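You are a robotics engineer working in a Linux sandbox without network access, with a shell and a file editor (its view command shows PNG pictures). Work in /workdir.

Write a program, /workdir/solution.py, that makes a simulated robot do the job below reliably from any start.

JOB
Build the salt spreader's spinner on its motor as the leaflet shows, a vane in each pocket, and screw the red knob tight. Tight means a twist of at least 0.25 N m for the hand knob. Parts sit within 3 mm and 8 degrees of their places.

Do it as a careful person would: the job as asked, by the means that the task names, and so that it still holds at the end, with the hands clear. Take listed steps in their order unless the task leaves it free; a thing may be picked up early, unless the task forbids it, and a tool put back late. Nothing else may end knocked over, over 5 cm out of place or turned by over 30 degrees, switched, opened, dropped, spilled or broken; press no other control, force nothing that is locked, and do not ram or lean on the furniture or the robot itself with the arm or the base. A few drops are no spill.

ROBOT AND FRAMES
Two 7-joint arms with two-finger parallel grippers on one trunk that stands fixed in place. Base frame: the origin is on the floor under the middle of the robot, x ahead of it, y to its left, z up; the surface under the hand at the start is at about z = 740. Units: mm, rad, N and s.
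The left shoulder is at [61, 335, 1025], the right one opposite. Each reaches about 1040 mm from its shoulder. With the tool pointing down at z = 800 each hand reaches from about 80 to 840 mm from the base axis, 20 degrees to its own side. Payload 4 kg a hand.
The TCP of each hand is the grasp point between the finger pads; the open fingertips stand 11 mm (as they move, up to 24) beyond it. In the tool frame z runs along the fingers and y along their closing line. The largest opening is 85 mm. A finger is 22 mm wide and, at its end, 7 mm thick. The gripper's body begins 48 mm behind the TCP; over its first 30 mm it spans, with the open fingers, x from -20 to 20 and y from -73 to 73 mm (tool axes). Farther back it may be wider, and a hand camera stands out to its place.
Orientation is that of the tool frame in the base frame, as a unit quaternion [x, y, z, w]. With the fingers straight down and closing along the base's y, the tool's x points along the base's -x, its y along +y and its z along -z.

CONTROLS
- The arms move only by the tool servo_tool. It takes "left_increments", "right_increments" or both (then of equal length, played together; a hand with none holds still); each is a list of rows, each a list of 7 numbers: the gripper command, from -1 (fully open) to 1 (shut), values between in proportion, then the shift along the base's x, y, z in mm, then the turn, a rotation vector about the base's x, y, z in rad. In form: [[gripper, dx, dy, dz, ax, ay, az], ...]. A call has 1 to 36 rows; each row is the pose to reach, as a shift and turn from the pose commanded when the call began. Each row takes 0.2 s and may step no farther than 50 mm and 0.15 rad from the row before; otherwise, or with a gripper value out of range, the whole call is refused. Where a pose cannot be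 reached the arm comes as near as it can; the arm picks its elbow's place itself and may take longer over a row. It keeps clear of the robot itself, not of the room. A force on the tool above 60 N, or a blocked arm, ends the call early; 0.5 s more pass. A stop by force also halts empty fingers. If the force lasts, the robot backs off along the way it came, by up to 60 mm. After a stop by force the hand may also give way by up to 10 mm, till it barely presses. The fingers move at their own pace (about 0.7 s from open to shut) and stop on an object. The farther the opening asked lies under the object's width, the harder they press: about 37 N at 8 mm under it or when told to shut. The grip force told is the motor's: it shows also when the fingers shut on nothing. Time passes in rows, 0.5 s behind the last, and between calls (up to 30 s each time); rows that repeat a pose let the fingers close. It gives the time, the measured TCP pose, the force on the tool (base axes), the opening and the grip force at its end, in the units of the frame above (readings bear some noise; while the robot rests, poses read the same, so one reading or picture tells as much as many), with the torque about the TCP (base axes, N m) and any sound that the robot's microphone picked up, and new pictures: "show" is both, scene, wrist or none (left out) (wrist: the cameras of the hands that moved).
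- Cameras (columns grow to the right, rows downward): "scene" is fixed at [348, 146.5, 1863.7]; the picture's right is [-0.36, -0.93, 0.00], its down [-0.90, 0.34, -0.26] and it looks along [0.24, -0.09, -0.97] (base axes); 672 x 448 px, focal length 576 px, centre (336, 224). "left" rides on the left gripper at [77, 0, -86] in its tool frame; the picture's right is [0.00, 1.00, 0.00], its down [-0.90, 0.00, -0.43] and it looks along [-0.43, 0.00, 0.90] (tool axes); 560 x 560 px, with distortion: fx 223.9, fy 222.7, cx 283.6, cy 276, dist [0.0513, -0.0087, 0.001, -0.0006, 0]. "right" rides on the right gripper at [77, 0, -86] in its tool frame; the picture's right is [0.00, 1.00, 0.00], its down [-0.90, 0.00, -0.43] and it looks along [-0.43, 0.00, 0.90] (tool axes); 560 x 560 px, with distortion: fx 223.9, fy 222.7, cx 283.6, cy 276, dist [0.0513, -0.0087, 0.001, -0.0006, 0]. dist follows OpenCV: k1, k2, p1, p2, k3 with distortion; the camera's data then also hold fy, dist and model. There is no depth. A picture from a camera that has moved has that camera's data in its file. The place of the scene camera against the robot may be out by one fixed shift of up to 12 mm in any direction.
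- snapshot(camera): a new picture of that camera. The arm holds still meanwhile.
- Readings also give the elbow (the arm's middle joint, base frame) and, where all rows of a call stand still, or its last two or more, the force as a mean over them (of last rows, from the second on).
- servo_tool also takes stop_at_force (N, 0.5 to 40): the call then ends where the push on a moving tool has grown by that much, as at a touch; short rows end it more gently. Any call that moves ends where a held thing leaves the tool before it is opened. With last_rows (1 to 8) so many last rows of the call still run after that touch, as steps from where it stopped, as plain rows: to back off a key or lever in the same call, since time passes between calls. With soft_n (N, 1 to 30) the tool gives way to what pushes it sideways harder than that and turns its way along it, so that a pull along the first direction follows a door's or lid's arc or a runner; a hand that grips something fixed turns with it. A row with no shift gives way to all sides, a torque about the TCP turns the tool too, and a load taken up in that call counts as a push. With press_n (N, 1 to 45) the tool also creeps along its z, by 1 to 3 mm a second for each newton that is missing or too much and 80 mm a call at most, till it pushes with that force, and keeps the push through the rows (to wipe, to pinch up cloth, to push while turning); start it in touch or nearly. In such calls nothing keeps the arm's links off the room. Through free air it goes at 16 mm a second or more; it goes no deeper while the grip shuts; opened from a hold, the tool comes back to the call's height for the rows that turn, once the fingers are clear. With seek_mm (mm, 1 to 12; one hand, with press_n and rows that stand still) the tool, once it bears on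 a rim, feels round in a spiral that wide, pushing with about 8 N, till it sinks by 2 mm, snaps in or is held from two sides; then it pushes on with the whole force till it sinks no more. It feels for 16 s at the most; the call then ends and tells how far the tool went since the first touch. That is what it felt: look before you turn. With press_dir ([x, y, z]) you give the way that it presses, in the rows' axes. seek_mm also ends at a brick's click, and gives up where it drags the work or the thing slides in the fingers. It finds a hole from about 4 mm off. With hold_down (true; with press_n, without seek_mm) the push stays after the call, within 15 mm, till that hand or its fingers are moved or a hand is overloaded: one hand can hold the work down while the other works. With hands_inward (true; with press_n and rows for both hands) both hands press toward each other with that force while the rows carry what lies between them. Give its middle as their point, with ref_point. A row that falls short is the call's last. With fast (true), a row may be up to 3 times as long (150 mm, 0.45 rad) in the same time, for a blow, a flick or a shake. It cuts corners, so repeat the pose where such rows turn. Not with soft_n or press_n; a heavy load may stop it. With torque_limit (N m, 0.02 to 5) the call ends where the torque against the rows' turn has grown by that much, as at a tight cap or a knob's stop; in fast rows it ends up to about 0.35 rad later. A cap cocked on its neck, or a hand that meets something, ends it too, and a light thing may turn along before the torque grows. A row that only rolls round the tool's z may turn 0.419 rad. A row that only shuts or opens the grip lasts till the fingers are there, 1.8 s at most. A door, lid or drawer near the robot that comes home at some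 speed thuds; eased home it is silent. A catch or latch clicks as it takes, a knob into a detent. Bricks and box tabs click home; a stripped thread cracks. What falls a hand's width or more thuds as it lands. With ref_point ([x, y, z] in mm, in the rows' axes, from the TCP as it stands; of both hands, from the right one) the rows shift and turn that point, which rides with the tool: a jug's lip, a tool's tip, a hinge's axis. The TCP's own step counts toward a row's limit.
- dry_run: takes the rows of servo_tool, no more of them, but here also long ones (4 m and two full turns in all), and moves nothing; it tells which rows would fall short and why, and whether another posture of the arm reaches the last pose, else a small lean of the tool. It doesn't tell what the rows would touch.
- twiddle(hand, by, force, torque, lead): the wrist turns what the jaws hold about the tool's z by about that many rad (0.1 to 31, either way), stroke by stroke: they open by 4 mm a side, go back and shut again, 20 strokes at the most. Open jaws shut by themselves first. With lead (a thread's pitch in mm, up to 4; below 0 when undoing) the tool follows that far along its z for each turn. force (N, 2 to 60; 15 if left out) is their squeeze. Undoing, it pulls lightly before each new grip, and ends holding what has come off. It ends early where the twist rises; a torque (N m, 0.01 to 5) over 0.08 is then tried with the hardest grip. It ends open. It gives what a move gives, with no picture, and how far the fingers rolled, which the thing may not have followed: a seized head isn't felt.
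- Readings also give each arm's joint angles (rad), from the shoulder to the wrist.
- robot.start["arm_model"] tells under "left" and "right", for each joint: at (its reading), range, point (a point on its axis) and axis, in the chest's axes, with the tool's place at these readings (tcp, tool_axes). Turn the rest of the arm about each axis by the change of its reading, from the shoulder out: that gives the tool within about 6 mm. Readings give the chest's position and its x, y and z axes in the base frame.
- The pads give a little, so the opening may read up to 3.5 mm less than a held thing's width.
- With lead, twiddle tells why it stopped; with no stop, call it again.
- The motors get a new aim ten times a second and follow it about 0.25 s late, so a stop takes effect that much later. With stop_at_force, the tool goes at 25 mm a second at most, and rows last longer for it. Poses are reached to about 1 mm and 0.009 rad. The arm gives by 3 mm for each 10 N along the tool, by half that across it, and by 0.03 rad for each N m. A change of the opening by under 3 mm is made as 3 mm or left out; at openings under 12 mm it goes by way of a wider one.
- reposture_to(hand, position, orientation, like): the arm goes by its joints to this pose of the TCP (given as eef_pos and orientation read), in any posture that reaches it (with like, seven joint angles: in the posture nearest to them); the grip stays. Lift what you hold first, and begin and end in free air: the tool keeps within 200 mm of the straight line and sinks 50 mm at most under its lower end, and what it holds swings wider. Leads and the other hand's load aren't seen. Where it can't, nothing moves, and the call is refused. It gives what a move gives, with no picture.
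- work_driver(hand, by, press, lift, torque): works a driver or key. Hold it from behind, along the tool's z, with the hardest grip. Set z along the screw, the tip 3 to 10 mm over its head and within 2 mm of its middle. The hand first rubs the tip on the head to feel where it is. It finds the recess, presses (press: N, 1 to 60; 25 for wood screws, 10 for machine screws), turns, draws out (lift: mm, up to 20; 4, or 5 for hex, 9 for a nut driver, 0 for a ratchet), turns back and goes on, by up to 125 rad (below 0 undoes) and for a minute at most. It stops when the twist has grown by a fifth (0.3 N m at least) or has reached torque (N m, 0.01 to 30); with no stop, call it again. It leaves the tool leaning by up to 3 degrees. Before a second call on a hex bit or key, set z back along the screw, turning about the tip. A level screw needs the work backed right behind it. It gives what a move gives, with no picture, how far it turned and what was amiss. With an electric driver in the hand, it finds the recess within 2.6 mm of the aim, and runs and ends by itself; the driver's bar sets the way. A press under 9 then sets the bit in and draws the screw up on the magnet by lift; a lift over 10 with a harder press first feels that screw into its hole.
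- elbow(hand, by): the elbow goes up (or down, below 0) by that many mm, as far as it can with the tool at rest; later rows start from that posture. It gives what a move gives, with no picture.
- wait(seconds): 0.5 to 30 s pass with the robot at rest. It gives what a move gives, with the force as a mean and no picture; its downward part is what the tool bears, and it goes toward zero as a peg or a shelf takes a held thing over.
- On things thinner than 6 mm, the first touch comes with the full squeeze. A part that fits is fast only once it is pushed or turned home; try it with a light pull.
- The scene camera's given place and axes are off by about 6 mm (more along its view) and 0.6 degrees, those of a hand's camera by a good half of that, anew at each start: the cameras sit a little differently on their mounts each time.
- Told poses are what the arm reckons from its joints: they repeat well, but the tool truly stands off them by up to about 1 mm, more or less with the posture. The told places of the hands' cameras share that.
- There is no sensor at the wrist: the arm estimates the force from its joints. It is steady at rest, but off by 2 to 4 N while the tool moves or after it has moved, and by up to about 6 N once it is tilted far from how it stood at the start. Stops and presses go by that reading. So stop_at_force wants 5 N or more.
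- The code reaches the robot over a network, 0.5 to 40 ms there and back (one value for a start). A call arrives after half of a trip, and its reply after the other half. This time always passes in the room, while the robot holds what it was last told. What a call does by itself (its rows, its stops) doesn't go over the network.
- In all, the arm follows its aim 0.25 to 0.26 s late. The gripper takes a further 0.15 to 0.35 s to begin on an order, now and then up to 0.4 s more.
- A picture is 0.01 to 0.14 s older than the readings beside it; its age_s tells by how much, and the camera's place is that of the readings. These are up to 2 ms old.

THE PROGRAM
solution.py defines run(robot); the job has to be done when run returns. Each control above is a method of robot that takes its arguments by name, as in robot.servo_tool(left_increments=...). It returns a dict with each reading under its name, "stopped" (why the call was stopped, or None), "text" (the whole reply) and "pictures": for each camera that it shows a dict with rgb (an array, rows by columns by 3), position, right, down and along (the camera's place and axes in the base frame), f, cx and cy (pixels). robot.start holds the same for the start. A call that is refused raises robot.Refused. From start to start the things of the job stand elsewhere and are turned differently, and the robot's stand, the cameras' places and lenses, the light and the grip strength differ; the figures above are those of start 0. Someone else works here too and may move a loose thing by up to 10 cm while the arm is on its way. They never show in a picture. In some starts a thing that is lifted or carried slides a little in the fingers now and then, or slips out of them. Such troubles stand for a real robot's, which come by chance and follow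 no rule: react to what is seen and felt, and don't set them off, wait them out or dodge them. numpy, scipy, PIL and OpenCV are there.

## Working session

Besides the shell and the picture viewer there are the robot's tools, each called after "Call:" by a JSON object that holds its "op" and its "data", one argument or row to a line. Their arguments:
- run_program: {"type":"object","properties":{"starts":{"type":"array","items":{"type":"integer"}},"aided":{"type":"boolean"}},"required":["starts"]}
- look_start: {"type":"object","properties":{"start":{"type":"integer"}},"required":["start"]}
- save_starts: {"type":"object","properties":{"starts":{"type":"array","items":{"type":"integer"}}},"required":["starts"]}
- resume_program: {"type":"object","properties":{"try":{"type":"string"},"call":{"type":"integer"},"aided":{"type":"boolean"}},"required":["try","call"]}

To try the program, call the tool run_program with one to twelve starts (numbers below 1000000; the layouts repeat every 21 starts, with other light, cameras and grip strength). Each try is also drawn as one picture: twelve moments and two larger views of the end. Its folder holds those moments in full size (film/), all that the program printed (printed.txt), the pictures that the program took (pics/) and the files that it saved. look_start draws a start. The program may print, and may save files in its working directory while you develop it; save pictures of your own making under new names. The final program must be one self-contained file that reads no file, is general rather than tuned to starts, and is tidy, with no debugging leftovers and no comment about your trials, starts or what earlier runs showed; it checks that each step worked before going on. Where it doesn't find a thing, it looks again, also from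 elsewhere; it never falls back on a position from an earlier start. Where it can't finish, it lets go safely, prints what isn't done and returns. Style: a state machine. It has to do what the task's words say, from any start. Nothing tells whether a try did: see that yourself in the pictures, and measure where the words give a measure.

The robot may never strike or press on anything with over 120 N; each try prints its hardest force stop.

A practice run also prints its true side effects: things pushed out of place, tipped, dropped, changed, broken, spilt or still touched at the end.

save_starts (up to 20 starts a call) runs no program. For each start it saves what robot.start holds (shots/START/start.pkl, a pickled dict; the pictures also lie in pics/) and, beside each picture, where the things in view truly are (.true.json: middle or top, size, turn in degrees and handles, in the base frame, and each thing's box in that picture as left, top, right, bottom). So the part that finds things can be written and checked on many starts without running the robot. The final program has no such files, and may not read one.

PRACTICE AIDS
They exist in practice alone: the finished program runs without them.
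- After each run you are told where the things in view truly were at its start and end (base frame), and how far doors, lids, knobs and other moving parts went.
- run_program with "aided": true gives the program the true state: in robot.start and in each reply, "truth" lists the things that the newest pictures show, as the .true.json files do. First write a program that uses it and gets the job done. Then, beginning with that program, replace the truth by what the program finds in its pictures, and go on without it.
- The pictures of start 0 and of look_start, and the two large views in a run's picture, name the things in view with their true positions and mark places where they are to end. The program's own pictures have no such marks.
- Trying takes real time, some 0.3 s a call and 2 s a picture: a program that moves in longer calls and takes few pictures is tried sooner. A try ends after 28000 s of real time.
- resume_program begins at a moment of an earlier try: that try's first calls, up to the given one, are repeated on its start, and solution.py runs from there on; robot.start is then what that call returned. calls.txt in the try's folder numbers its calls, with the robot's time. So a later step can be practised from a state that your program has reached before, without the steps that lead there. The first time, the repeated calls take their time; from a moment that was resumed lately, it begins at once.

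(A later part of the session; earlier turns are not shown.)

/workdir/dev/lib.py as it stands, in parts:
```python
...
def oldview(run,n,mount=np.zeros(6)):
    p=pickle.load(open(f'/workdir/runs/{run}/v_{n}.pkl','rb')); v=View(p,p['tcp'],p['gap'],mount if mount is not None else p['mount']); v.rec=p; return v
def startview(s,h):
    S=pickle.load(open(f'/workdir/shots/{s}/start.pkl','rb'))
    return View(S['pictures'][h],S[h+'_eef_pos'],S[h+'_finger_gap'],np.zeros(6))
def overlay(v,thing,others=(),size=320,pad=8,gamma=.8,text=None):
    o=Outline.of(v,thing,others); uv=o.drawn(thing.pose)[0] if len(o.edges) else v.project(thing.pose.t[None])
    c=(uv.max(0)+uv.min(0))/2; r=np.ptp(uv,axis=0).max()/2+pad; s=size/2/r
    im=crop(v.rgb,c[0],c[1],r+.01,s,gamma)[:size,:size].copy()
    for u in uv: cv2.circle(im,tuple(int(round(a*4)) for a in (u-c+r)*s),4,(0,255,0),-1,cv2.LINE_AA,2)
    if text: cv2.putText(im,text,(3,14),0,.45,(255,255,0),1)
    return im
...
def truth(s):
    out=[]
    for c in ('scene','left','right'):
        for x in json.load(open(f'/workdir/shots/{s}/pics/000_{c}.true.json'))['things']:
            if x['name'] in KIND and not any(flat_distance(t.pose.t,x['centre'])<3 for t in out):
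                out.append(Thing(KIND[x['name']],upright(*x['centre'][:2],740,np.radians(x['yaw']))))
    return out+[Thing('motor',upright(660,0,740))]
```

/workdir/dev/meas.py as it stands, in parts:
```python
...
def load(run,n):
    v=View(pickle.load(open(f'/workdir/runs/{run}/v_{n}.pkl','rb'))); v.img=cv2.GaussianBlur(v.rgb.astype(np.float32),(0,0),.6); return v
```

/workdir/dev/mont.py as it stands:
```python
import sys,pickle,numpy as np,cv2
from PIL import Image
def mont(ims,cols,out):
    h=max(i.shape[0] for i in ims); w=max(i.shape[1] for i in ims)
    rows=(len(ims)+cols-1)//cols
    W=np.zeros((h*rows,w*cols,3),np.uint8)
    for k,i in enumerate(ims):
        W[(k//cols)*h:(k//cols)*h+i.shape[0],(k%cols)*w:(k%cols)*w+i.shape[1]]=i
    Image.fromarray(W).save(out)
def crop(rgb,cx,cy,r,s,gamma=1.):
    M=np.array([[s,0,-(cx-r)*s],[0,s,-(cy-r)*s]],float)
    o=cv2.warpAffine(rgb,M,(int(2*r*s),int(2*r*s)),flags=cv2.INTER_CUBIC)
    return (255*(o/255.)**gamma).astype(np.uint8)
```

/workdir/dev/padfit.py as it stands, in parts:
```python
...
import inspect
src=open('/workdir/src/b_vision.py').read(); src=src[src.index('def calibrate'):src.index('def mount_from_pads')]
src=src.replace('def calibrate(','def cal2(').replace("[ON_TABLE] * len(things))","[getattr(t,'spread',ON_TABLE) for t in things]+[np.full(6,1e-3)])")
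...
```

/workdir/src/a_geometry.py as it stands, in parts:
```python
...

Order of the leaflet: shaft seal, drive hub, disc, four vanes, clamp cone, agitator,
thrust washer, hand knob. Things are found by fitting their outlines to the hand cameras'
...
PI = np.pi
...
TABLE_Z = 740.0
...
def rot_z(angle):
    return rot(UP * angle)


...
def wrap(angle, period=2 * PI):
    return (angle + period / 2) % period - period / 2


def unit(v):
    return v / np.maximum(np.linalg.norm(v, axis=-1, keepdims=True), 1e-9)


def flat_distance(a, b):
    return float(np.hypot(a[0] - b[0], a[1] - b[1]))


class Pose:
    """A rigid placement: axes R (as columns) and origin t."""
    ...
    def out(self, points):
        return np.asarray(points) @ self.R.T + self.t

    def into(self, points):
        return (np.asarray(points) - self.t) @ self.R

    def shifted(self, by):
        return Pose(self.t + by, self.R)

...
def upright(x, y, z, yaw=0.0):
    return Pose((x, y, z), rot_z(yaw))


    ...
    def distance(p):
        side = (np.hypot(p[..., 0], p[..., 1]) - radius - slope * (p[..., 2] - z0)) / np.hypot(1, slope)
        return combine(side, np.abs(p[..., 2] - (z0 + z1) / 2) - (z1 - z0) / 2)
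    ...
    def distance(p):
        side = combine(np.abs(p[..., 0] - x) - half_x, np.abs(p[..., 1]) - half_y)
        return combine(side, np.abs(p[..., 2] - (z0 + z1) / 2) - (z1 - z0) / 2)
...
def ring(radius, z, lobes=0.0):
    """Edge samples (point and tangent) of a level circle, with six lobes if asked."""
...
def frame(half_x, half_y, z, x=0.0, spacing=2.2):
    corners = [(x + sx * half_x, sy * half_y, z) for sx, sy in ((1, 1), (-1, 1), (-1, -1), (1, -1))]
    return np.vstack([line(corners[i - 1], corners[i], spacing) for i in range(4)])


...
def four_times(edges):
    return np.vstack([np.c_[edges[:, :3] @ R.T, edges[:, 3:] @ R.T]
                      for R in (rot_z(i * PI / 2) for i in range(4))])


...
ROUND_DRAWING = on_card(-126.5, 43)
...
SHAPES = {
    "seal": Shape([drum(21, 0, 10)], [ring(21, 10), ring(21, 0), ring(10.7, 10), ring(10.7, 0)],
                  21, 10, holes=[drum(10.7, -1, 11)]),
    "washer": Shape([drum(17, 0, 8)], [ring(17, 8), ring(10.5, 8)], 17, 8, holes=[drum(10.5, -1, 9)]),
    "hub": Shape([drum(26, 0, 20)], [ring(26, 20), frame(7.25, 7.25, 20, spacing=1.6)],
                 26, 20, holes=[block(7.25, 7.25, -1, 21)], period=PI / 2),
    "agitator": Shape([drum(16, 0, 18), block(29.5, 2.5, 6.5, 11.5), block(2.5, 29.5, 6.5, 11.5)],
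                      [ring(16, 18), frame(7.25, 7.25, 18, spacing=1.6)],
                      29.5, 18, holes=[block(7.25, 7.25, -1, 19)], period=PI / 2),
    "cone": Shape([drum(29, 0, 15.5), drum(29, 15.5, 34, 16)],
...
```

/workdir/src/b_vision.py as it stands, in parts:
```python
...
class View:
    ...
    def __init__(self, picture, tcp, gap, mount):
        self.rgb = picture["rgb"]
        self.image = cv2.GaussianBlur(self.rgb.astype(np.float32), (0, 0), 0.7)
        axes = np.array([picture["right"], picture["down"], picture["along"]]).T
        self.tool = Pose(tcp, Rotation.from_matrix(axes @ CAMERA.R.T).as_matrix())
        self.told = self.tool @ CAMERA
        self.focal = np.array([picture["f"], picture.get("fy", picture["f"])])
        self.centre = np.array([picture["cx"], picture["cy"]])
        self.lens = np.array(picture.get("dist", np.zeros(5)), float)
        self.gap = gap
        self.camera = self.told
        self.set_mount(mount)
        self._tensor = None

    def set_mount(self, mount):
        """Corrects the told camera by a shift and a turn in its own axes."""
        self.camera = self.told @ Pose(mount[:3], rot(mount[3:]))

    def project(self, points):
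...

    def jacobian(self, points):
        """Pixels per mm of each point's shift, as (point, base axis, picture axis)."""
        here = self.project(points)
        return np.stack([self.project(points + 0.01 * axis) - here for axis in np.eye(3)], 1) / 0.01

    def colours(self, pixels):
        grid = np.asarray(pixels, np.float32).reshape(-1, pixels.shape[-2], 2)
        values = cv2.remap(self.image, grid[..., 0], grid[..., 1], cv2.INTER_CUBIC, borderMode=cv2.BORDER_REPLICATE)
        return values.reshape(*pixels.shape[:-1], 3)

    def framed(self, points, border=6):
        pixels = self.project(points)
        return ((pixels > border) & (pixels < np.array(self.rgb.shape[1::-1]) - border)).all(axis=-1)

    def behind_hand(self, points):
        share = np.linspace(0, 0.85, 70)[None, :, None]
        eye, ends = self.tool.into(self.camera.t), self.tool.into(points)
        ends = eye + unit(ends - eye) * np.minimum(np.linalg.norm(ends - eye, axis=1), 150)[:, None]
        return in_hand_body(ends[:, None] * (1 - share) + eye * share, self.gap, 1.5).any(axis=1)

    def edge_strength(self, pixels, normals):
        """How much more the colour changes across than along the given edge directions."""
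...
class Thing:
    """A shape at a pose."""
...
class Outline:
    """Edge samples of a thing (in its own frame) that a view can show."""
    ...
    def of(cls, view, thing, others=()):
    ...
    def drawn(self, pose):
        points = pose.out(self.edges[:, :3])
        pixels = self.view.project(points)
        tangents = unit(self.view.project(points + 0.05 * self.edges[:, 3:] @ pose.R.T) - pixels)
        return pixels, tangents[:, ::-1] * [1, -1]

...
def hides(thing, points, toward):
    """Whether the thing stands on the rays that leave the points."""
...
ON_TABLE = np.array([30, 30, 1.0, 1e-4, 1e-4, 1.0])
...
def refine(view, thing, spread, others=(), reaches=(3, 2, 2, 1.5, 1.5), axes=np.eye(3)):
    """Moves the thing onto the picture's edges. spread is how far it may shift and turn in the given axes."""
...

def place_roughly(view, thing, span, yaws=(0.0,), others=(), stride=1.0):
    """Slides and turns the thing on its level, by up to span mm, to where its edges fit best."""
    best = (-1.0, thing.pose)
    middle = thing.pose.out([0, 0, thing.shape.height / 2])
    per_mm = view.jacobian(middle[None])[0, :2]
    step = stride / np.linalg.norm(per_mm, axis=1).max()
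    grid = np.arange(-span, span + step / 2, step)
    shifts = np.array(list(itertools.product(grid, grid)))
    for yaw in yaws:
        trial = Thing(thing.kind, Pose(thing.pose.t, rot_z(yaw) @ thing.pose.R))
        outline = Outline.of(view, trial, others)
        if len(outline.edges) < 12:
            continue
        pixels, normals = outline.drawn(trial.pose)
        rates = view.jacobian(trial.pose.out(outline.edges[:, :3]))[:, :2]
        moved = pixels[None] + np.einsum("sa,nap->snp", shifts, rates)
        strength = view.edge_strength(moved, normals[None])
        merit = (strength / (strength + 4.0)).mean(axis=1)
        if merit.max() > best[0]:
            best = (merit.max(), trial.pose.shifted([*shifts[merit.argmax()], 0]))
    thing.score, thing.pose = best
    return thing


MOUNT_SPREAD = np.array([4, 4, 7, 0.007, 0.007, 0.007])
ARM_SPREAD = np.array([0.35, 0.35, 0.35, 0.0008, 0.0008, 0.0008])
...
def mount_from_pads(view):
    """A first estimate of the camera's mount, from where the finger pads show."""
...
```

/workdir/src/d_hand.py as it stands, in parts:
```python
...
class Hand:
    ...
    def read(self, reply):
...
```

```bash
cd /workdir; cat > src/c_finding.py <<'E'


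# ---------------------------------------------------------------- finding things

BENCH_X, BENCH_Y, CELL = (280.0, 1000.0), (-620.0, 620.0), 2.0

# The radius and height of the circle by which each round thing is noticed.
CIRCLES = {"motor": (40.8, 35.5), "disc": (99.5, 9), "hub": (26, 20), "seal": (21, 10), "knob": (19.8, 28),
           "cone": (28, 15), "washer": (17, 8), "agitator": (16, 18)}


def has_colour(kind, colours):
    """Which of these colours, given as shares of the table's, can belong to that kind of thing."""
    red, green, blue = np.moveaxis(colours, -1, 0)
    bright = colours.max(axis=-1)
    grey = bright < 1.3 * colours.min(axis=-1) + 0.05
    return {"vane": grey & (bright < 0.5),
            "motor": grey & (bright < 0.75),
            "agitator": grey & (bright > 0.25),
            "washer": grey & (bright > 0.55),
            "hub": grey & (bright > 0.45),
            "cone": blue > 1.35 * green + 0.03,
            "seal": (red > 1.5 * green + 0.03) & (green < 1.6 * blue + 0.03),
            "knob": (red > 1.6 * green + 0.03) & (green < 1.6 * blue + 0.03),
            "disc": (red > 1.3 * green + 0.03) & (green > 1.5 * blue)}[kind]


def shown_share(view, thing, others):
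    """The share of the thing that nothing hides in this view."""
    points = thing.pose.out(thing.shape.core[::1 + len(thing.shape.core) // 80])
    shown = view.framed(points) & ~view.behind_hand(points)
    for other in others:
        if other is not thing:
            shown &= ~hides(other, points, unit(view.camera.t - points))
    return shown.mean(), points[shown]


def believable(view, thing, others=(), least_shown=0.6):
    """Whether both the edges and the colour in the picture bear out the fitted thing."""
    share, points = shown_share(view, thing, others)
    if share < least_shown or thing.score < (0.55 if thing.kind in ("vane", "agitator") else 0.65):
        return False
    return has_colour(thing.kind, view.colours(view.project(points)) / view.white).mean() > 0.6


def circle_seeds(view, kind, level, count=4):
    """The places on this level at which the picture, seen in plan, best shows the thing's circle."""
    radius, height = CIRCLES[kind]
    xs, ys = np.arange(*BENCH_X, CELL), np.arange(*BENCH_Y, CELL)
    points = np.dstack([*np.meshgrid(xs, ys), np.full((len(ys), len(xs)), level + height)])
    plan = view.colours(view.project(points))
    gx, gy = cv2.Sobel(plan, cv2.CV_32F, 1, 0) / 8, cv2.Sobel(plan, cv2.CV_32F, 0, 1) / 8
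    doubled = np.dstack([(gx * gx - gy * gy).sum(2), (2 * gx * gy).sum(2)])
    doubled *= (view.framed(points) / ((gx * gx + gy * gy).sum(2) + 30.0))[..., None]
    reach = int(radius / CELL) + 3
    dx, dy = np.meshgrid(*[np.arange(-reach, reach + 1) * CELL] * 2)
    band = np.exp(-0.5 * ((np.hypot(dx, dy) - radius) / 1.3) ** 2)
    angle = 2 * np.arctan2(dy, dx)
    merit = sum(cv2.filter2D(doubled[..., i], -1, band * wave(angle) / band.sum())
                for i, wave in enumerate((np.cos, np.sin)))
    coloured = has_colour(kind, plan / view.white).astype(np.float32)
    inner_band = np.exp(-0.5 * ((np.hypot(dx, dy) - radius + 4) / 1.3) ** 2)
    merit *= cv2.filter2D(coloured, -1, inner_band / inner_band.sum()) > 0.55
    peaks = np.argwhere((merit > 0.35) & (merit == cv2.dilate(merit, np.ones((11, 11)))))
    peaks = sorted(peaks, key=lambda peak: -merit[tuple(peak)])[:count]
    return [(xs[column], ys[row]) for row, column in peaks]


def patches(view, kind, height, areas):
    """The middle and the long direction, at that height, of each patch with the thing's colour."""
    mask = has_colour(kind, view.image / view.white).astype(np.uint8)
    count, labels, stats, _ = cv2.connectedComponentsWithStats(cv2.morphologyEx(mask, cv2.MORPH_OPEN, np.ones((2, 2))))
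    for label in range(1, count):
        if not 25 < stats[label, cv2.CC_STAT_AREA] < 20000:
            continue
        points = view.on_level(np.argwhere(labels == label)[:, ::-1], height)
        if not on_bench(points.mean(axis=0)):
            continue
        spreads, axes = np.linalg.eigh(np.cov(points[:, :2].T))
        if areas[0] < 12 * np.sqrt(abs(spreads.prod())) < areas[1]:
            yield points.mean(axis=0), np.arctan2(axes[1, 1], axes[0, 1])


def on_bench(point):
    return BENCH_X[0] < point[0] < BENCH_X[1] and BENCH_Y[0] < point[1] < BENCH_Y[1]


def find(view, kind, others=(), level=TABLE_Z):
    """The upright things of that kind that the picture shows on this level, apart from the known others."""
    shape = SHAPES[kind]
    if kind == "vane":
        seeds = [(*middle[:2], yaw + np.linspace(-0.36, 0.36, 7), 9)
                 for middle, yaw in patches(view, kind, level + 14, (400, 4500))]
    else:
        yaws = np.arange(0, shape.period, 0.09 if kind == "disc" else 0.17) if shape.period else [0.0]
        seeds = [(x, y, yaws, 3) for x, y in circle_seeds(view, kind, level, 1 if kind in ("disc", "motor") else 4)]
    found = []
    for x, y, yaws, span in seeds:
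        thing = Thing(kind, upright(x, y, level))
        if not any(overlaps(thing, other) for other in (*others, *found)):
            refine(view, place_roughly(view, thing, span, yaws, others), ON_TABLE, others)
            if believable(view, thing, others) and (kind != "motor" or face_motor(view, thing)):
                found.append(thing)
    return found


def overlaps(thing, other):
    middle = thing.pose.out([[0, 0, thing.shape.height / 2]])
    return other.shape.distance(other.pose.into(middle))[0] < 4


def face_motor(view, motor):
    """Turns the motor so that its can lies where the picture shows one. False if it shows none."""
    can = np.c_[np.linspace(60, 110, 12), np.zeros(12), np.full(12, 35.0)]
    poses = [Pose(motor.pose.t, rot_z(turn) @ motor.pose.R) for turn in (0, PI)]
    dark = [has_colour("vane", view.colours(view.project(pose.out(can))) / view.white).mean() for pose in poses]
    motor.pose = poses[int(np.argmax(dark))]
    return max(dark) > 0.7 > min(dark)


def find_leaflet(view):
    """The leaflet, noticed by its round drawing of the spinner, or None."""
    found = []
    for middle, _ in patches(view, "disc", TABLE_Z + ROUND_DRAWING[2], (150, 9000)):
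        best = (0.0, None)
        for yaw in np.arange(-0.5, 0.51, 0.04):
            pose = Pose(middle - rot_z(yaw) @ ROUND_DRAWING, rot_z(yaw))
            best = max(best, sweep(Outline(view, SHAPES["leaflet"].edges), pose, 24, 1.5), key=lambda fit: fit[0])
        found.append(best)
    merit, pose = max(found, key=lambda fit: fit[0], default=(0.0, None))
    if pose is None:
        return None
    leaflet = refine(view, Thing("leaflet", pose), ON_TABLE, reaches=(4, 3, 3, 2, 2))
    return leaflet if leaflet.score > 0.5 else None
E
python - <<'E'
p='/workdir/src/b_vision.py'; s=open(p).read()
a=s.index('def place_roughly'); b=s.index('MOUNT_SPREAD =')
s=s[:a]+'''def sweep(outline, pose, span, stride=1.0):
    """The best merit, and the pose that has it, when the outline slides on its level by up to span mm."""
    view = outline.view
    pixels, normals = outline.drawn(pose)
    rates = view.jacobian(pose.out(outline.edges[:, :3]))[:, :2]
    step = max(stride / np.median(np.linalg.norm(rates, axis=2).max(axis=1)), span / 16)
    grid = np.arange(-np.ceil(span / step), np.ceil(span / step) + 1) * step
    shifts = np.array(list(itertools.product(grid, grid)))
    strength = view.edge_strength(pixels[None] + np.einsum("sa,nap->snp", shifts, rates), normals[None])
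    merit = (strength / (strength + 4.0)).mean(axis=1)
    return merit.max(), pose.shifted([*shifts[merit.argmax()], 0])


def place_roughly(view, thing, span, yaws=(0.0,), others=()):
    """Slides the thing by up to span mm, and turns it by one of the yaws, to where its edges fit best."""
    fits = [(0.0, thing.pose)]
    for yaw in yaws:
        trial = Thing(thing.kind, Pose(thing.pose.t, rot_z(yaw) @ thing.pose.R))
        outline = Outline.of(view, trial, others)
        if len(outline.edges) >= 12:
            fits.append(sweep(outline, trial.pose, span))
    thing.pose = max(fits, key=lambda fit: fit[0])[1]
    return thing


'''+s[b:]
s=s.replace('''        self._tensor = None

    def set_mount''','''        self._tensor = None
        pixels = self.image[::4, ::4].reshape(-1, 3)
        plain = (pixels.max(axis=1) < 1.45 * pixels.min(axis=1)) & (pixels.min(axis=1) > 65)
        self.white = np.median(pixels[plain], axis=0) if plain.sum() > 100 else np.full(3, 150.0)

    def set_mount''')
s=s.replace('''    def jacobian(self, points):''','''    def on_level(self, pixels, z):
        """Where the rays through these pixels come down to that height."""
        matrix = np.array([[self.focal[0], 0, self.centre[0]], [0, self.focal[1], self.centre[1]], [0, 0, 1]])
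        flat = cv2.undistortPoints(np.asarray(pixels, float).reshape(-1, 1, 2), matrix, self.lens)[:, 0]
        rays = np.c_[flat, np.ones(len(flat))] @ self.camera.R.T
        return self.camera.t + rays * ((z - self.camera.t[2]) / np.minimum(rays[:, 2], -1e-3))[:, None]

    def jacobian(self, points):''')
open(p,'w').write(s)
p='/workdir/src/a_geometry.py'; s=open(p).read()
s=s.replace('''                      [ring(16, 18), frame(7.25, 7.25, 18, spacing=1.6)],
                      29.5''','''                      [ring(16, 18), frame(7.25, 7.25, 18, spacing=1.6), four_times(frame(6.5, 2.5, 9, 23))],
                      29.5''')
open(p,'w').write(s)
E
cd dev; cat > tfind.py <<'E'
from lib import *
from collections import Counter
C=Counter(); TM=Counter()
def do(v,T,name,kinds=('motor','disc','hub','seal','knob','cone','washer','agitator','vane')):
    known=[]
    for k in kinds:
        t0=time.time(); F=find(v,k,known); TM[k]+=time.time()-t0
        for f in F:
            d=[(flat_distance(t.pose.t,f.pose.t),t) for t in T if t.kind==k]; d,t=min(d,key=lambda a:a[0])
            dy=np.degrees(wrap(f.pose.yaw-t.pose.yaw,t.shape.period)) if t.shape.period else 0
            if d>8 or abs(dy)>8: print(name,'WRONG',k,f.pose.t,round(d),round(dy),round(f.score,2)); C[k,'wrong']+=1
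            else: C[k,'ok']+=1
        for t in T:
            if t.kind==k and not any(flat_distance(t.pose.t,f.pose.t)<8 for f in F):
                sh=shown_share(v,t,T)[0]
                if sh>.9: print(name,'missed',k,t.pose.t,'dist',round(np.linalg.norm(t.pose.t-v.camera.t))); C[k,'miss']+=1
        known+=F
    t0=time.time(); L=find_leaflet(v); TM['leaf']+=time.time()-t0
    print(name,'leaflet',None if L is None else (L.pose.t,round(np.degrees(L.pose.yaw),1),round(L.score,2)))
if __name__=='__main__':
  for n in range(1,7): do(oldview('006_start15',f'{n:03d}',np.r_[.5,3.06,-8.97,np.radians([.18,-.05,.06])]),truth(15),f'r6_{n}')
  for s in range(20):
    for h in('left','right'):
        v=startview(s,h); mount_from_pads(v); do(v,truth(s),f'{s}{h}')
  print(sorted(C.items())); print(TM)
E
time python tfind.py
```

```text
r6_1 leaflet (array([802.92, 127.37, 742.88]), np.float64(4.0), 0.83)
r6_2 WRONG seal [575.52  28.56 739.37] 194 0 0.68
r6_2 leaflet (array([801.7 , 126.98, 744.05]), np.float64(4.4), 0.88)
r6_3 WRONG seal [573.75  33.54 739.51] 199 0 0.69
r6_3 missed agitator [ 773. -163.  740.] dist 400
r6_3 leaflet (array([801.26, 126.9 , 743.25]), np.float64(4.5), 0.84)
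r6_4 WRONG seal [577.16  33.91 740.41] 200 0 0.67
r6_4 leaflet (array([801.5 , 126.77, 744.01]), np.float64(4.5), 0.84)
r6_5 WRONG seal [574.55  36.01 739.83] 202 0 0.65
r6_5 leaflet (array([801.61, 127.13, 744.09]), np.float64(4.3), 0.84)
r6_6 leaflet None
0left WRONG seal [463.55  12.4  739.55] 237 0 0.7
0left WRONG knob [ 533.93 -198.81  739.92] 227 3 0.86
0left missed agitator [629. -92. 740.] dist 569
0left leaflet (array([823.89, 284.91, 740.29]), np.float64(-1.7), 0.91)
0right WRONG seal [463.65  26.13 739.59] 250 0 0.65
0right leaflet None
1left WRONG seal [477.16  43.21 739.85] 282 0 0.68
1left WRONG knob [ 577.01 -200.61  739.28] 269 20 0.76
1left leaflet (array([811.97, 201.27, 741.33]), np.float64(-3.8), 0.92)
1right WRONG knob [ 574.45 -222.01  739.98] 288 22 0.83
1right leaflet None
2left WRONG knob [ 557.89 -197.53  740.02] 198 -16 0.84
2left leaflet (array([801.69, 307.72, 740.27]), np.float64(-0.3), 1.0)
2right missed agitator [ 765. -226.  740.] dist 640
2right leaflet None
3left WRONG seal [497.97  69.07 739.57] 248 0 0.7
3left leaflet (array([804.61, 142.69, 740.  ]), np.float64(-1.2), 0.85)
3right leaflet (array([803.05, 145.16, 740.23]), np.float64(0.1), 0.79)
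4left WRONG seal [551.66  95.52 740.15] 145 0 0.68
4left leaflet (array([810.13, 260.94, 740.93]), np.float64(0.9), 0.97)
4right missed agitator [652. -88. 740.] dist 598
4right leaflet (array([814.13, 417.84, 740.  ]), np.float64(-1.7), 0.67)
5left WRONG seal [515.9   31.83 739.86] 133 0 0.69
5left leaflet (array([813.29, 267.74, 740.11]), np.float64(-0.7), 0.99)
5right WRONG hub [ 833.7  -310.46  739.83] 385 -8 0.66
5right WRONG seal [514.81  45.92 739.59] 146 0 0.65
5right missed washer [ 849. -312.  740.] dist 667
5right leaflet None
6left WRONG seal [470.28  43.83 739.89] 224 0 0.7
6left leaflet (array([804.66, 303.93, 740.76]), np.float64(-1.6), 0.96)
6right WRONG knob [ 563.7  -159.09  739.9 ] 227 -13 0.86
6right missed agitator [ 763. -202.  740.] dist 673
6right leaflet None
7left WRONG seal [501.    91.33 739.57] 208 0 0.71
7left leaflet (array([812.55, 266.33, 740.53]), np.float64(-0.7), 0.98)
7right leaflet None
8left WRONG knob [487.23 -57.23 740.11] 177 28 0.92
8left leaflet (array([808.52, 288.67, 740.81]), np.float64(1.7), 0.95)
8right leaflet None
9left WRONG agitator [ 797.14 -298.48  740.04] 88 -12 0.7
9left leaflet (array([799.74, 177.83, 744.26]), np.float64(-4.7), 0.79)
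9right leaflet None
10left WRONG seal [541.8   31.81 739.89] 80 0 0.74
10left leaflet (array([804.02, 206.85, 740.12]), np.float64(2.7), 0.91)
10right WRONG seal [544.68  51.41 739.71] 98 0 0.66
10right WRONG knob [495.55 -47.19 740.47] 94 -14 0.87
10right leaflet None
11left WRONG knob [ 536.16 -106.85  739.2 ] 226 -27 0.76
11left leaflet (array([808.76, 280.03, 739.21]), np.float64(-0.2), 0.89)
11right WRONG seal [649.54 109.57 739.49] 254 0 0.68
11right missed agitator [ 750. -211.  740.] dist 541
11right leaflet None
12left WRONG seal [482.72 -14.18 739.72] 155 0 0.68
12left WRONG knob [ 543.49 -140.92  739.73] 147 -8 0.87
12left leaflet (array([806.04, 201.15, 741.05]), np.float64(3.6), 0.99)
12right leaflet None
13left WRONG knob [ 620.81 -152.66  739.86] 319 -17 0.83
13left WRONG washer [979.77 404.43 740.07] 780 0 0.74
13left missed vane [ 612. -255.  740.] dist 713
13left missed vane [ 582. -296.  740.] dist 722
13left leaflet (array([804.17, 199.57, 739.77]), np.float64(0.7), 0.9)
13right WRONG seal [664.77 186.62 740.25] 353 0 0.68
13right WRONG knob [ 623.92 -169.69  740.07] 336 0 0.83
13right leaflet None
14left missed motor [660.   0. 740.] dist 614
14left WRONG seal [603.12  78.41 739.63] 239 0 0.68
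14left WRONG knob [ 500.17 -130.82  739.93] 235 18 0.86
14left WRONG agitator [ 758.46 -210.77  739.98] 5 -15 0.65
14left leaflet (array([801.64, 270.96, 739.33]), np.float64(-1.2), 0.9)
14right WRONG seal [605.39  97.12 740.01] 257 0 0.65
14right leaflet None
15left WRONG seal [587.86  30.28 740.08] 195 0 0.68
15left WRONG knob [ 582.94 -154.08  740.24] 186 -27 0.85
15left leaflet (array([804.96, 126.95, 741.31]), np.float64(4.0), 0.91)
15right missed agitator [ 773. -163.  740.] dist 618
15right leaflet None
16left WRONG seal [600.94  73.07 740.03] 251 0 0.72
16left leaflet (array([815.43, 224.14, 741.47]), np.float64(1.1), 0.91)
16right WRONG seal [602.45  93.37 739.74] 271 0 0.66
16right leaflet None
17left WRONG seal [547.73  14.6  739.97] 137 0 0.68
17left missed agitator [678. -86. 740.] dist 664
17left leaflet (array([815.96, 264.34, 740.81]), np.float64(-2.0), 0.93)
17right missed agitator [678. -86. 740.] dist 564
17right leaflet None
18left WRONG knob [ 606.37 -119.1   739.16] 173 -5 0.66
18left missed vane [ 708. -177.  740.] dist 622
18left leaflet (array([802.37, 190.55, 738.78]), np.float64(2.4), 0.86)
18right WRONG knob [ 609.46 -140.39  740.15] 192 25 0.83
18right leaflet None
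19left WRONG seal [515.47  77.51 739.54] 191 0 0.7
19left WRONG washer [ 736.59 -111.99  740.03] 217 0 0.66
19left missed agitator [ 741. -113.  740.] dist 697
19left leaflet (array([813.62, 212.3 , 739.69]), np.float64(-0.7), 0.98)
19right leaflet None
[(('agitator', 'miss'), 10), (('agitator', 'ok'), 20), (('agitator', 'wrong'), 2), (('cone', 'ok'), 36), (('disc', 'ok'), 31), (('hub', 'ok'), 41), (('hub', 'wrong'), 1), (('knob', 'ok'), 46), (('knob', 'wrong'), 15), (('motor', 'miss'), 1), (('motor', 'ok'), 31), (('seal', 'ok'), 43), (('seal', 'wrong'), 25), (('vane', 'miss'), 3), (('vane', 'ok'), 142), (('washer', 'miss'), 1), (('washer', 'ok'), 32), (('washer', 'wrong'), 2)]
Counter({'leaf': 48.65750026702881, 'motor': 26.87390112876892, 'disc': 18.114955186843872, 'hub': 10.748510360717773, 'vane': 10.510256290435791, 'knob': 9.391576528549194, 'agitator': 7.091555595397949, 'seal': 5.9876017570495605, 'cone': 4.887573480606079, 'washer': 4.809802055358887})
real	2m33.563s
user	2m33.506s
sys	0m3.175s
```

```bash
cd /workdir/dev; cat > t8.py <<'E'
from lib import *
ims=[]
mR=np.r_[.5,3.06,-8.97,np.radians([.18,-.05,.06])]; mL=np.r_[3.3,1.56,-2.3,np.radians([.22,-.14,-.23])]
for run,n,m,s in [('003_start0','agit0',np.r_[4.18,-.86,-1.06,np.radians([.15,-.48,-.16])],0),('003_start0','agit1',np.r_[4.18,-.86,-1.06,np.radians([.15,-.48,-.16])],0),('003_start0','agit2',np.r_[4.18,-.86,-1.06,np.radians([.15,-.48,-.16])],0),('004_start15','agit1',mR,15),('004_start15','agit4',mR,15),('006_start15','006',mR,15),('006_start15','003',mR,15),('006_start15','018',mL,15)]:
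    v=oldview(run,n,m); t=[t for t in truth(s) if t.kind=='agitator'][0]; y=t.pose.yaw
    refine(v,t,ON_TABLE,reaches=(4,3,2,2,1.5,1.5)); ims.append(overlay(v,t,size=420,text=f'{t.score:.2f} {np.degrees(t.pose.yaw-y):.1f}'))
mont(ims,4,'/tmp/m.png')
E
python t8.py
```

```text
(no output)
```

View /tmp/m.png

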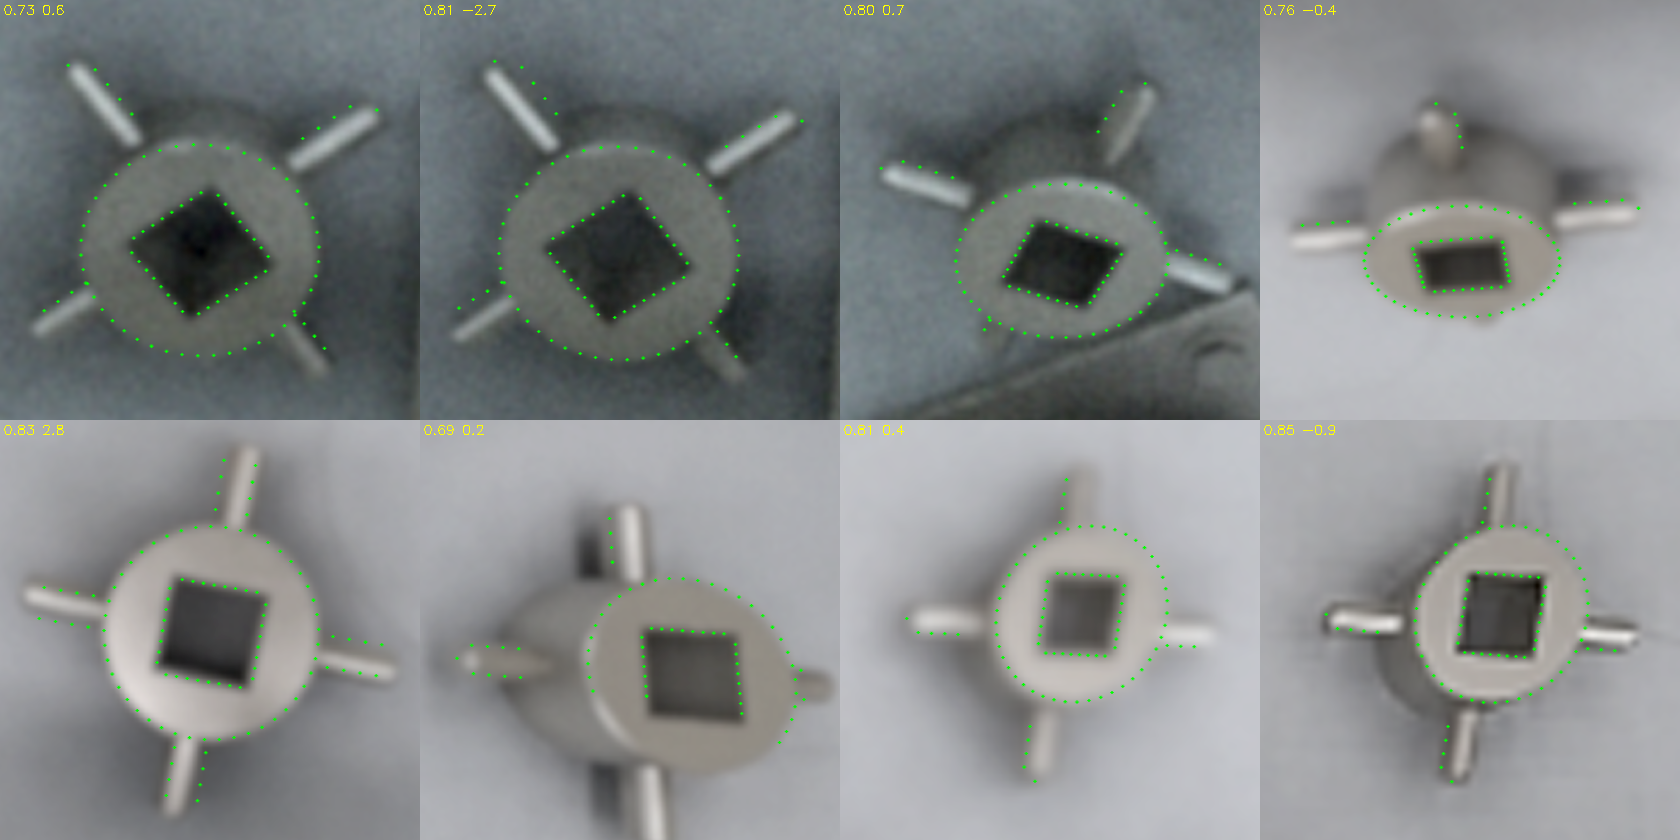

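```bash
cd /workdir; python - <<'E'
p='/workdir/src/a_geometry.py'; s=open(p).read()
s=s.replace(", four_times(frame(6.5, 2.5, 9, 23))]","]")
open(p,'w').write(s)
p='/workdir/src/c_finding.py'; s=open(p).read()
s=s.replace('''# The radius and height of the circle by which each round thing is noticed.
CIRCLES = {"motor": (40.8, 35.5), "disc": (99.5, 9), "hub": (26, 20), "seal": (21, 10), "knob": (19.8, 28),
           "cone": (28, 15), "washer": (17, 8), "agitator": (16, 18)}''','''# The height and the radii of the circles by which each round thing is noticed.
CIRCLES = {"motor": (35.5, 40.8), "disc": (9, 99.5), "hub": (20, 26, 8), "seal": (10, 21, 10.7), "knob": (28, 19.8),
           "cone": (15, 28), "washer": (8, 17, 10.5), "agitator": (18, 16, 8)}''')
s=s.replace('''    radius, height = CIRCLES[kind]
''','''    height, radius = CIRCLES[kind][:2]
''')
s=s.replace('''    band = np.exp(-0.5 * ((np.hypot(dx, dy) - radius) / 1.3) ** 2)
    angle = 2 * np.arctan2(dy, dx)
    merit = sum(cv2.filter2D(doubled[..., i], -1, band * wave(angle) / band.sum())
                for i, wave in enumerate((np.cos, np.sin)))
    coloured = has_colour(kind, plan / view.white).astype(np.float32)
    inner_band = np.exp(-0.5 * ((np.hypot(dx, dy) - radius + 4) / 1.3) ** 2)
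    merit *= cv2.filter2D(coloured, -1, inner_band / inner_band.sum()) > 0.55
''','''
    def band(middle):
        weights = np.exp(-0.5 * ((np.hypot(dx, dy) - middle) / 1.3) ** 2)
        return weights / weights.sum()

    bands, angle = np.mean([band(r) for r in CIRCLES[kind][1:]], axis=0), 2 * np.arctan2(dy, dx)
    merit = sum(cv2.filter2D(doubled[..., i], -1, bands * wave(angle)) for i, wave in enumerate((np.cos, np.sin)))
    merit *= cv2.filter2D(has_colour(kind, plan / view.white).astype(np.float32), -1, band(radius - 4)) > 0.55
''')
s=s.replace("(merit > 0.35)","(merit > 0.3)")
s=s.replace('''    if share < least_shown or thing.score < (0.55 if thing.kind in ("vane", "agitator") else 0.65):
        return False
    return has_colour(thing.kind, view.colours(view.project(points)) / view.white).mean() > 0.6
''','''    if share < least_shown or thing.score < (0.58 if thing.kind in ("vane", "agitator") else 0.7):
        return False
    colours = view.colours(view.project(points)) / view.white
    top_middle = thing.pose.out([[0, 0, 0.7 * thing.shape.height]])
    middle = view.colours(view.project(top_middle))[0] / view.white
    if thing.kind in ("seal", "knob") and has_colour("seal", middle) != (thing.kind == "knob"):
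        return False
    return has_colour(thing.kind, colours).mean() > 0.6
''')
s=s.replace("leaflet.score > 0.5","leaflet.score > 0.73")
open(p,'w').write(s)
E
cd dev; sed -i 's/^    t0=time.time(); L=find_leaflet/    return\n&/' tfind.py; time python tfind.py; grep -o "stopped in row.*" ../runs/006_start15/printed.txt | cut -c1-600 | head -3;  python - <<'E'
import pickle,numpy as np
np.set_printoptions(precision=2,suppress=True,linewidth=170)
for s in range(20):
    S=pickle.load(open(f'/workdir/shots/{s}/start.pkl','rb')); print(s,np.array(S['left_eef_pos']),np.array(S['left_joint angles']),np.array(S['right_eef_pos']),np.array(S['right_joint angles']))
print(S['arm_model']['left']['range'])
E
```

```text
r6_1 WRONG agitator [964.6   56.61 739.69] 291 8 0.7
1right WRONG hub [ 809.16 -249.37  739.68] 348 -13 0.72
1right missed washer [ 825. -244.  740.] dist 618
2right WRONG hub [ 863.98 -275.26  740.1 ] 444 8 0.72
2right missed washer [ 877. -272.  740.] dist 723
2right missed agitator [ 765. -226.  740.] dist 640
3right WRONG agitator [ 760.75 -150.76  740.04] 2 9 0.66
9left WRONG hub [ 803.86 -289.54  739.96] 316 16 0.84
10left WRONG agitator [ 750.6  -218.31  740.01] 3 -9 0.8
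13left missed vane [ 612. -255.  740.] dist 713
13left missed vane [ 582. -296.  740.] dist 722
14left missed motor [660.   0. 740.] dist 614
15right WRONG hub [ 662.42 -340.32  739.58] 283 -20 0.83
15right missed washer [ 672. -340.  740.] dist 543
18left missed vane [ 708. -177.  740.] dist 622
19right WRONG hub [ 845.49 -283.86  740.07] 368 -1 0.73
19right missed washer [ 862. -289.  740.] dist 703
[(('agitator', 'miss'), 1), (('agitator', 'ok'), 29), (('agitator', 'wrong'), 3), (('cone', 'ok'), 36), (('disc', 'ok'), 31), (('hub', 'ok'), 41), (('hub', 'wrong'), 5), (('knob', 'ok'), 46), (('motor', 'miss'), 1), (('motor', 'ok'), 31), (('seal', 'ok'), 43), (('vane', 'miss'), 3), (('vane', 'ok'), 141), (('washer', 'miss'), 4), (('washer', 'ok'), 29)]
Counter({'motor': 28.661202907562256, 'disc': 19.595901250839233, 'knob': 11.494344711303711, 'hub': 11.039043664932251, 'vane': 10.964034080505371, 'agitator': 7.454216718673706, 'seal': 6.519346237182617, 'washer': 5.4586310386657715, 'cone': 5.153342008590698})
stopped in row 10 (right hand): the force on the tool changed by as much as was asked; the commanded pose now lies on the row's line, as far along as the tool got"]
0 [ 447.8  104.1 1117.8] [ 0.25  0.36 -0.42  1.22  0.14  1.59  2.49] [ 376.4 -264.7 1126.1] [ 2.07 -0.47  1.28  1.61  0.46  1.67  2.36]
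1 [ 441.7  128.  1062.2] [ 0.02  0.37 -0.67  1.44  0.23  1.41  2.44] [ 441.  -317.8 1057.1] [-0.88  0.55 -1.47  1.59  0.55  1.5   2.53]
2 [ 440.1  132.4 1079.9] [ 0.01  0.35 -0.68  1.4   0.22  1.47  2.46] [ 409.5 -209.7 1130.2] [-0.52  0.29 -1.15  1.42  0.26  1.59  2.53]
3 [ 447.8  103.3 1116.6] [ 0.27  0.36 -0.41  1.22  0.14  1.59  2.5 ] [ 407.6 -212.8 1152.4] [-0.51  0.27 -1.12  1.36  0.24  1.66  2.56]
4 [ 436.7  144.3 1075.4] [ 0.    0.33 -0.64  1.44  0.19  1.44  2.5 ] [ 420.2 -186.7 1158.7] [-0.09  0.23 -0.63  1.28  0.14  1.67  2.63]
5 [ 357.5  117.3 1144.7] [ 0.29  0.14 -0.4   1.4   0.05  1.61  2.46] [ 419.8 -186.4 1071.3] [-0.35  0.32 -0.98  1.54  0.27  1.42  2.49]
6 [ 452.9   80.6 1094.4] [ 0.33  0.39 -0.37  1.24  0.14  1.54  2.46] [ 376.1 -265.1 1129.7] [ 2.07 -0.47  1.28  1.6   0.45  1.68  2.37]
7 [ 432.4  157.7 1104.8] [ 0.13  0.26 -0.41  1.39  0.1   1.51  2.61] [ 468.8 -274.9 1072.2] [-0.64  0.49 -1.23  1.46  0.46  1.51  2.56]
8 [ 445.5  112.  1084.7] [ 0.2   0.35 -0.46  1.34  0.15  1.48  2.49] [ 410.7 -206.5 1124. ] [-0.52  0.3  -1.17  1.44  0.28  1.58  2.51]
9 [ 432.3  157.6 1143.1] [ 0.12  0.26 -0.44  1.27  0.11  1.63  2.61] [ 462.9 -286.  1061.1] [-0.72  0.57 -1.39  1.51  0.56  1.52  2.47]
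10 [ 435.   149.  1135.5] [ 0.12  0.28 -0.46  1.28  0.12  1.62  2.58] [ 455.8 -296.9 1092.9] [-0.77  0.53 -1.42  1.45  0.52  1.59  2.53]
11 [ 505.5  200.5 1053.9] [-0.14  0.45 -0.68  1.35  0.28  1.43  2.62] [ 472. -269. 1063.] [-0.65  0.59 -1.37  1.47  0.58  1.54  2.44]
12 [ 446.6  110.  1062.9] [ 0.2   0.36 -0.47  1.4   0.17  1.42  2.47] [ 484.5 -244.9 1071.7] [-0.51  0.53 -1.19  1.4   0.49  1.53  2.49]
13 [ 355.8  122.9 1156.6] [ 0.56  0.12 -0.05  1.38  0.01  1.64  2.53] [ 459.1 -291.4 1082.5] [-0.75  0.59 -1.48  1.47  0.59  1.6   2.46]
14 [ 424.4  175.5 1153.6] [ 0.01  0.23 -0.52  1.28  0.12  1.66  2.63] [ 500.  -213.1 1049.5] [-0.24  0.47 -0.8   1.39  0.33  1.43  2.59]
15 [ 451.7   85.3 1086.2] [ 0.31  0.39 -0.39  1.27  0.14  1.51  2.46] [ 453. -301. 1097.] [-0.79  0.53 -1.44  1.45  0.52  1.61  2.54]
16 [ 449.7   97.9 1129.6] [ 0.3   0.36 -0.38  1.17  0.13  1.63  2.5 ] [ 467.5 -277.1 1073.1] [-0.69  0.59 -1.42  1.47  0.59  1.57  2.44]
17 [ 365.8   87.3 1156.3] [ 0.64  0.19 -0.04  1.3   0.01  1.66  2.47] [ 423.3 -179.8 1100.7] [-0.34  0.34 -1.03  1.44  0.29  1.52  2.46]
18 [ 504.4  201.5 1054.7] [-0.23  0.5  -0.85  1.34  0.37  1.46  2.54] [ 460.  -290.5 1093.7] [-0.74  0.53 -1.4   1.44  0.52  1.59  2.52]
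19 [ 368.1   77.1 1143.6] [ 0.67  0.2  -0.02  1.32  0.    1.62  2.46] [ 421.3 -185.3 1112.6] [-0.34  0.31 -0.99  1.42  0.26  1.55  2.5 ]
[[-3.05433, 3.05433], [-2.19911, 2.19911], [-3.05433, 3.05433], [0.03491, 2.53073], [-3.05433, 3.05433], [-2.04204, 2.04204], [-3.05433, 3.05433]]
real	1m53.033s
user	1m51.150s
sys	0m2.541s
```

```bash
cd /workdir/dev; cat > t9.py <<'E'
from lib import *
ims=[]
mR=np.r_[.5,3.06,-8.97,np.radians([.18,-.05,.06])]; mL=np.r_[3.3,1.56,-2.3,np.radians([.22,-.14,-.23])]
M=upright(660,0,740)
for run,n,m,r in [('004_start15','grip0',mL,30),('006_start15','006',mR,70),('006_start15','011',mR,60),('006_start15','016',mL,45),('006_start15','021',mL,110),('006_start15','001',mR,45)]:
    v=oldview(run,n,m); c=v.project(M.out([0,0,45])); s=280/r; im=crop(v.rgb,c[0],c[1],r,s,.55).copy()
    for z,col in((41,(0,255,0)),(45,(255,255,0)),(35.5,(0,255,255))):
      for u in v.project(M.out(ring(20.5,z)[::4,:3])): cv2.circle(im,tuple(int(round(a*4)) for a in (u-c+r)*s),5,col,-1,cv2.LINE_AA,2)
    ims.append(im); print(v.camera.t)
mont(ims,3,'/tmp/m.png')
for n in range(7,29):
    T=oldview('006_start15',f'{n:03d}').rec['truth'] or []
    print(n,[(x['name'],x['centre'],x['foot_top_z']) for x in T if x['name'] in('shaft seal','drive hub')])
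E
python t9.py
```

```text
[ 286.26   85.45 1045.19]
[ 593.37 -156.61  937.63]
[ 465.47 -130.35  937.65]
[ 484.36  -21.8  1033.82]
[605.99 -15.85 924.58]
[ 481.23   26.05 1039.65]
7 [('shaft seal', [660.0, 1.0, 916.0], [910.0, 921.0]), ('drive hub', [465.0, -138.0, 750.0], [740.0, 760.0])]
8 [('shaft seal', [660.0, 0.0, 889.0], [884.0, 895.0]), ('drive hub', [465.0, -138.0, 750.0], [740.0, 760.0])]
9 [('shaft seal', [661.0, 0.0, 790.0], [785.0, 795.0]), ('drive hub', [465.0, -138.0, 750.0], [740.0, 760.0])]
10 [('shaft seal', [661.0, 0.0, 790.0], [785.0, 795.0]), ('drive hub', [465.0, -138.0, 750.0], [740.0, 760.0])]
11 [('shaft seal', [661.0, 0.0, 790.0], [785.0, 795.0]), ('drive hub', [465.0, -138.0, 750.0], [740.0, 760.0])]
12 [('shaft seal', [661.0, 0.0, 790.0], [785.0, 795.0]), ('drive hub', [661.0, 0.0, 921.0], [911.0, 931.0])]
13 [('shaft seal', [661.0, 0.0, 790.0], [785.0, 795.0]), ('drive hub', [660.0, 0.0, 892.0], [882.0, 903.0])]
14 [('shaft seal', [661.0, 0.0, 790.0], [785.0, 795.0]), ('drive hub', [660.0, 0.0, 805.0], [795.0, 815.0])]
15 [('shaft seal', [661.0, 0.0, 790.0], [785.0, 795.0]), ('drive hub', [660.0, 0.0, 805.0], [795.0, 815.0])]
16 [('shaft seal', [661.0, 0.0, 790.0], [785.0, 795.0]), ('drive hub', [660.0, 0.0, 805.0], [795.0, 815.0])]
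17 [('shaft seal', [661.0, 0.0, 790.0], [785.0, 795.0]), ('drive hub', [660.0, 0.0, 805.0], [795.0, 815.0])]
18 [('shaft seal', [661.0, 0.0, 790.0], [785.0, 795.0]), ('drive hub', [660.0, 0.0, 805.0], [795.0, 815.0])]
19 [('shaft seal', [661.0, 0.0, 790.0], [785.0, 795.0]), ('drive hub', [660.0, 0.0, 805.0], [795.0, 815.0])]
20 [('shaft seal', [661.0, 0.0, 790.0], [785.0, 795.0]), ('drive hub', [660.0, 0.0, 805.0], [795.0, 815.0])]
21 [('shaft seal', [661.0, 0.0, 790.0], [785.0, 795.0]), ('drive hub', [660.0, 0.0, 805.0], [795.0, 815.0])]
22 [('shaft seal', [661.0, 0.0, 790.0], [785.0, 795.0]), ('drive hub', [660.0, 0.0, 805.0], [795.0, 815.0])]
23 [('shaft seal', [661.0, 0.0, 790.0], [785.0, 795.0]), ('drive hub', [660.0, 0.0, 805.0], [795.0, 815.0])]
24 [('shaft seal', [661.0, 0.0, 790.0], [785.0, 795.0]), ('drive hub', [660.0, 0.0, 805.0], [795.0, 815.0])]
25 [('shaft seal', [661.0, 0.0, 790.0], [785.0, 795.0]), ('drive hub', [660.0, 0.0, 805.0], [795.0, 815.0])]
26 [('shaft seal', [661.0, 0.0, 790.0], [785.0, 795.0]), ('drive hub', [660.0, 0.0, 805.0], [795.0, 815.0])]
27 [('shaft seal', [661.0, 0.0, 790.0], [785.0, 795.0]), ('drive hub', [660.0, 0.0, 805.0], [795.0, 815.0])]
28 [('shaft seal', [661.0, 0.0, 790.0], [785.0, 795.0]), ('drive hub', [660.0, 0.0, 805.0], [795.0, 815.0])]
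```

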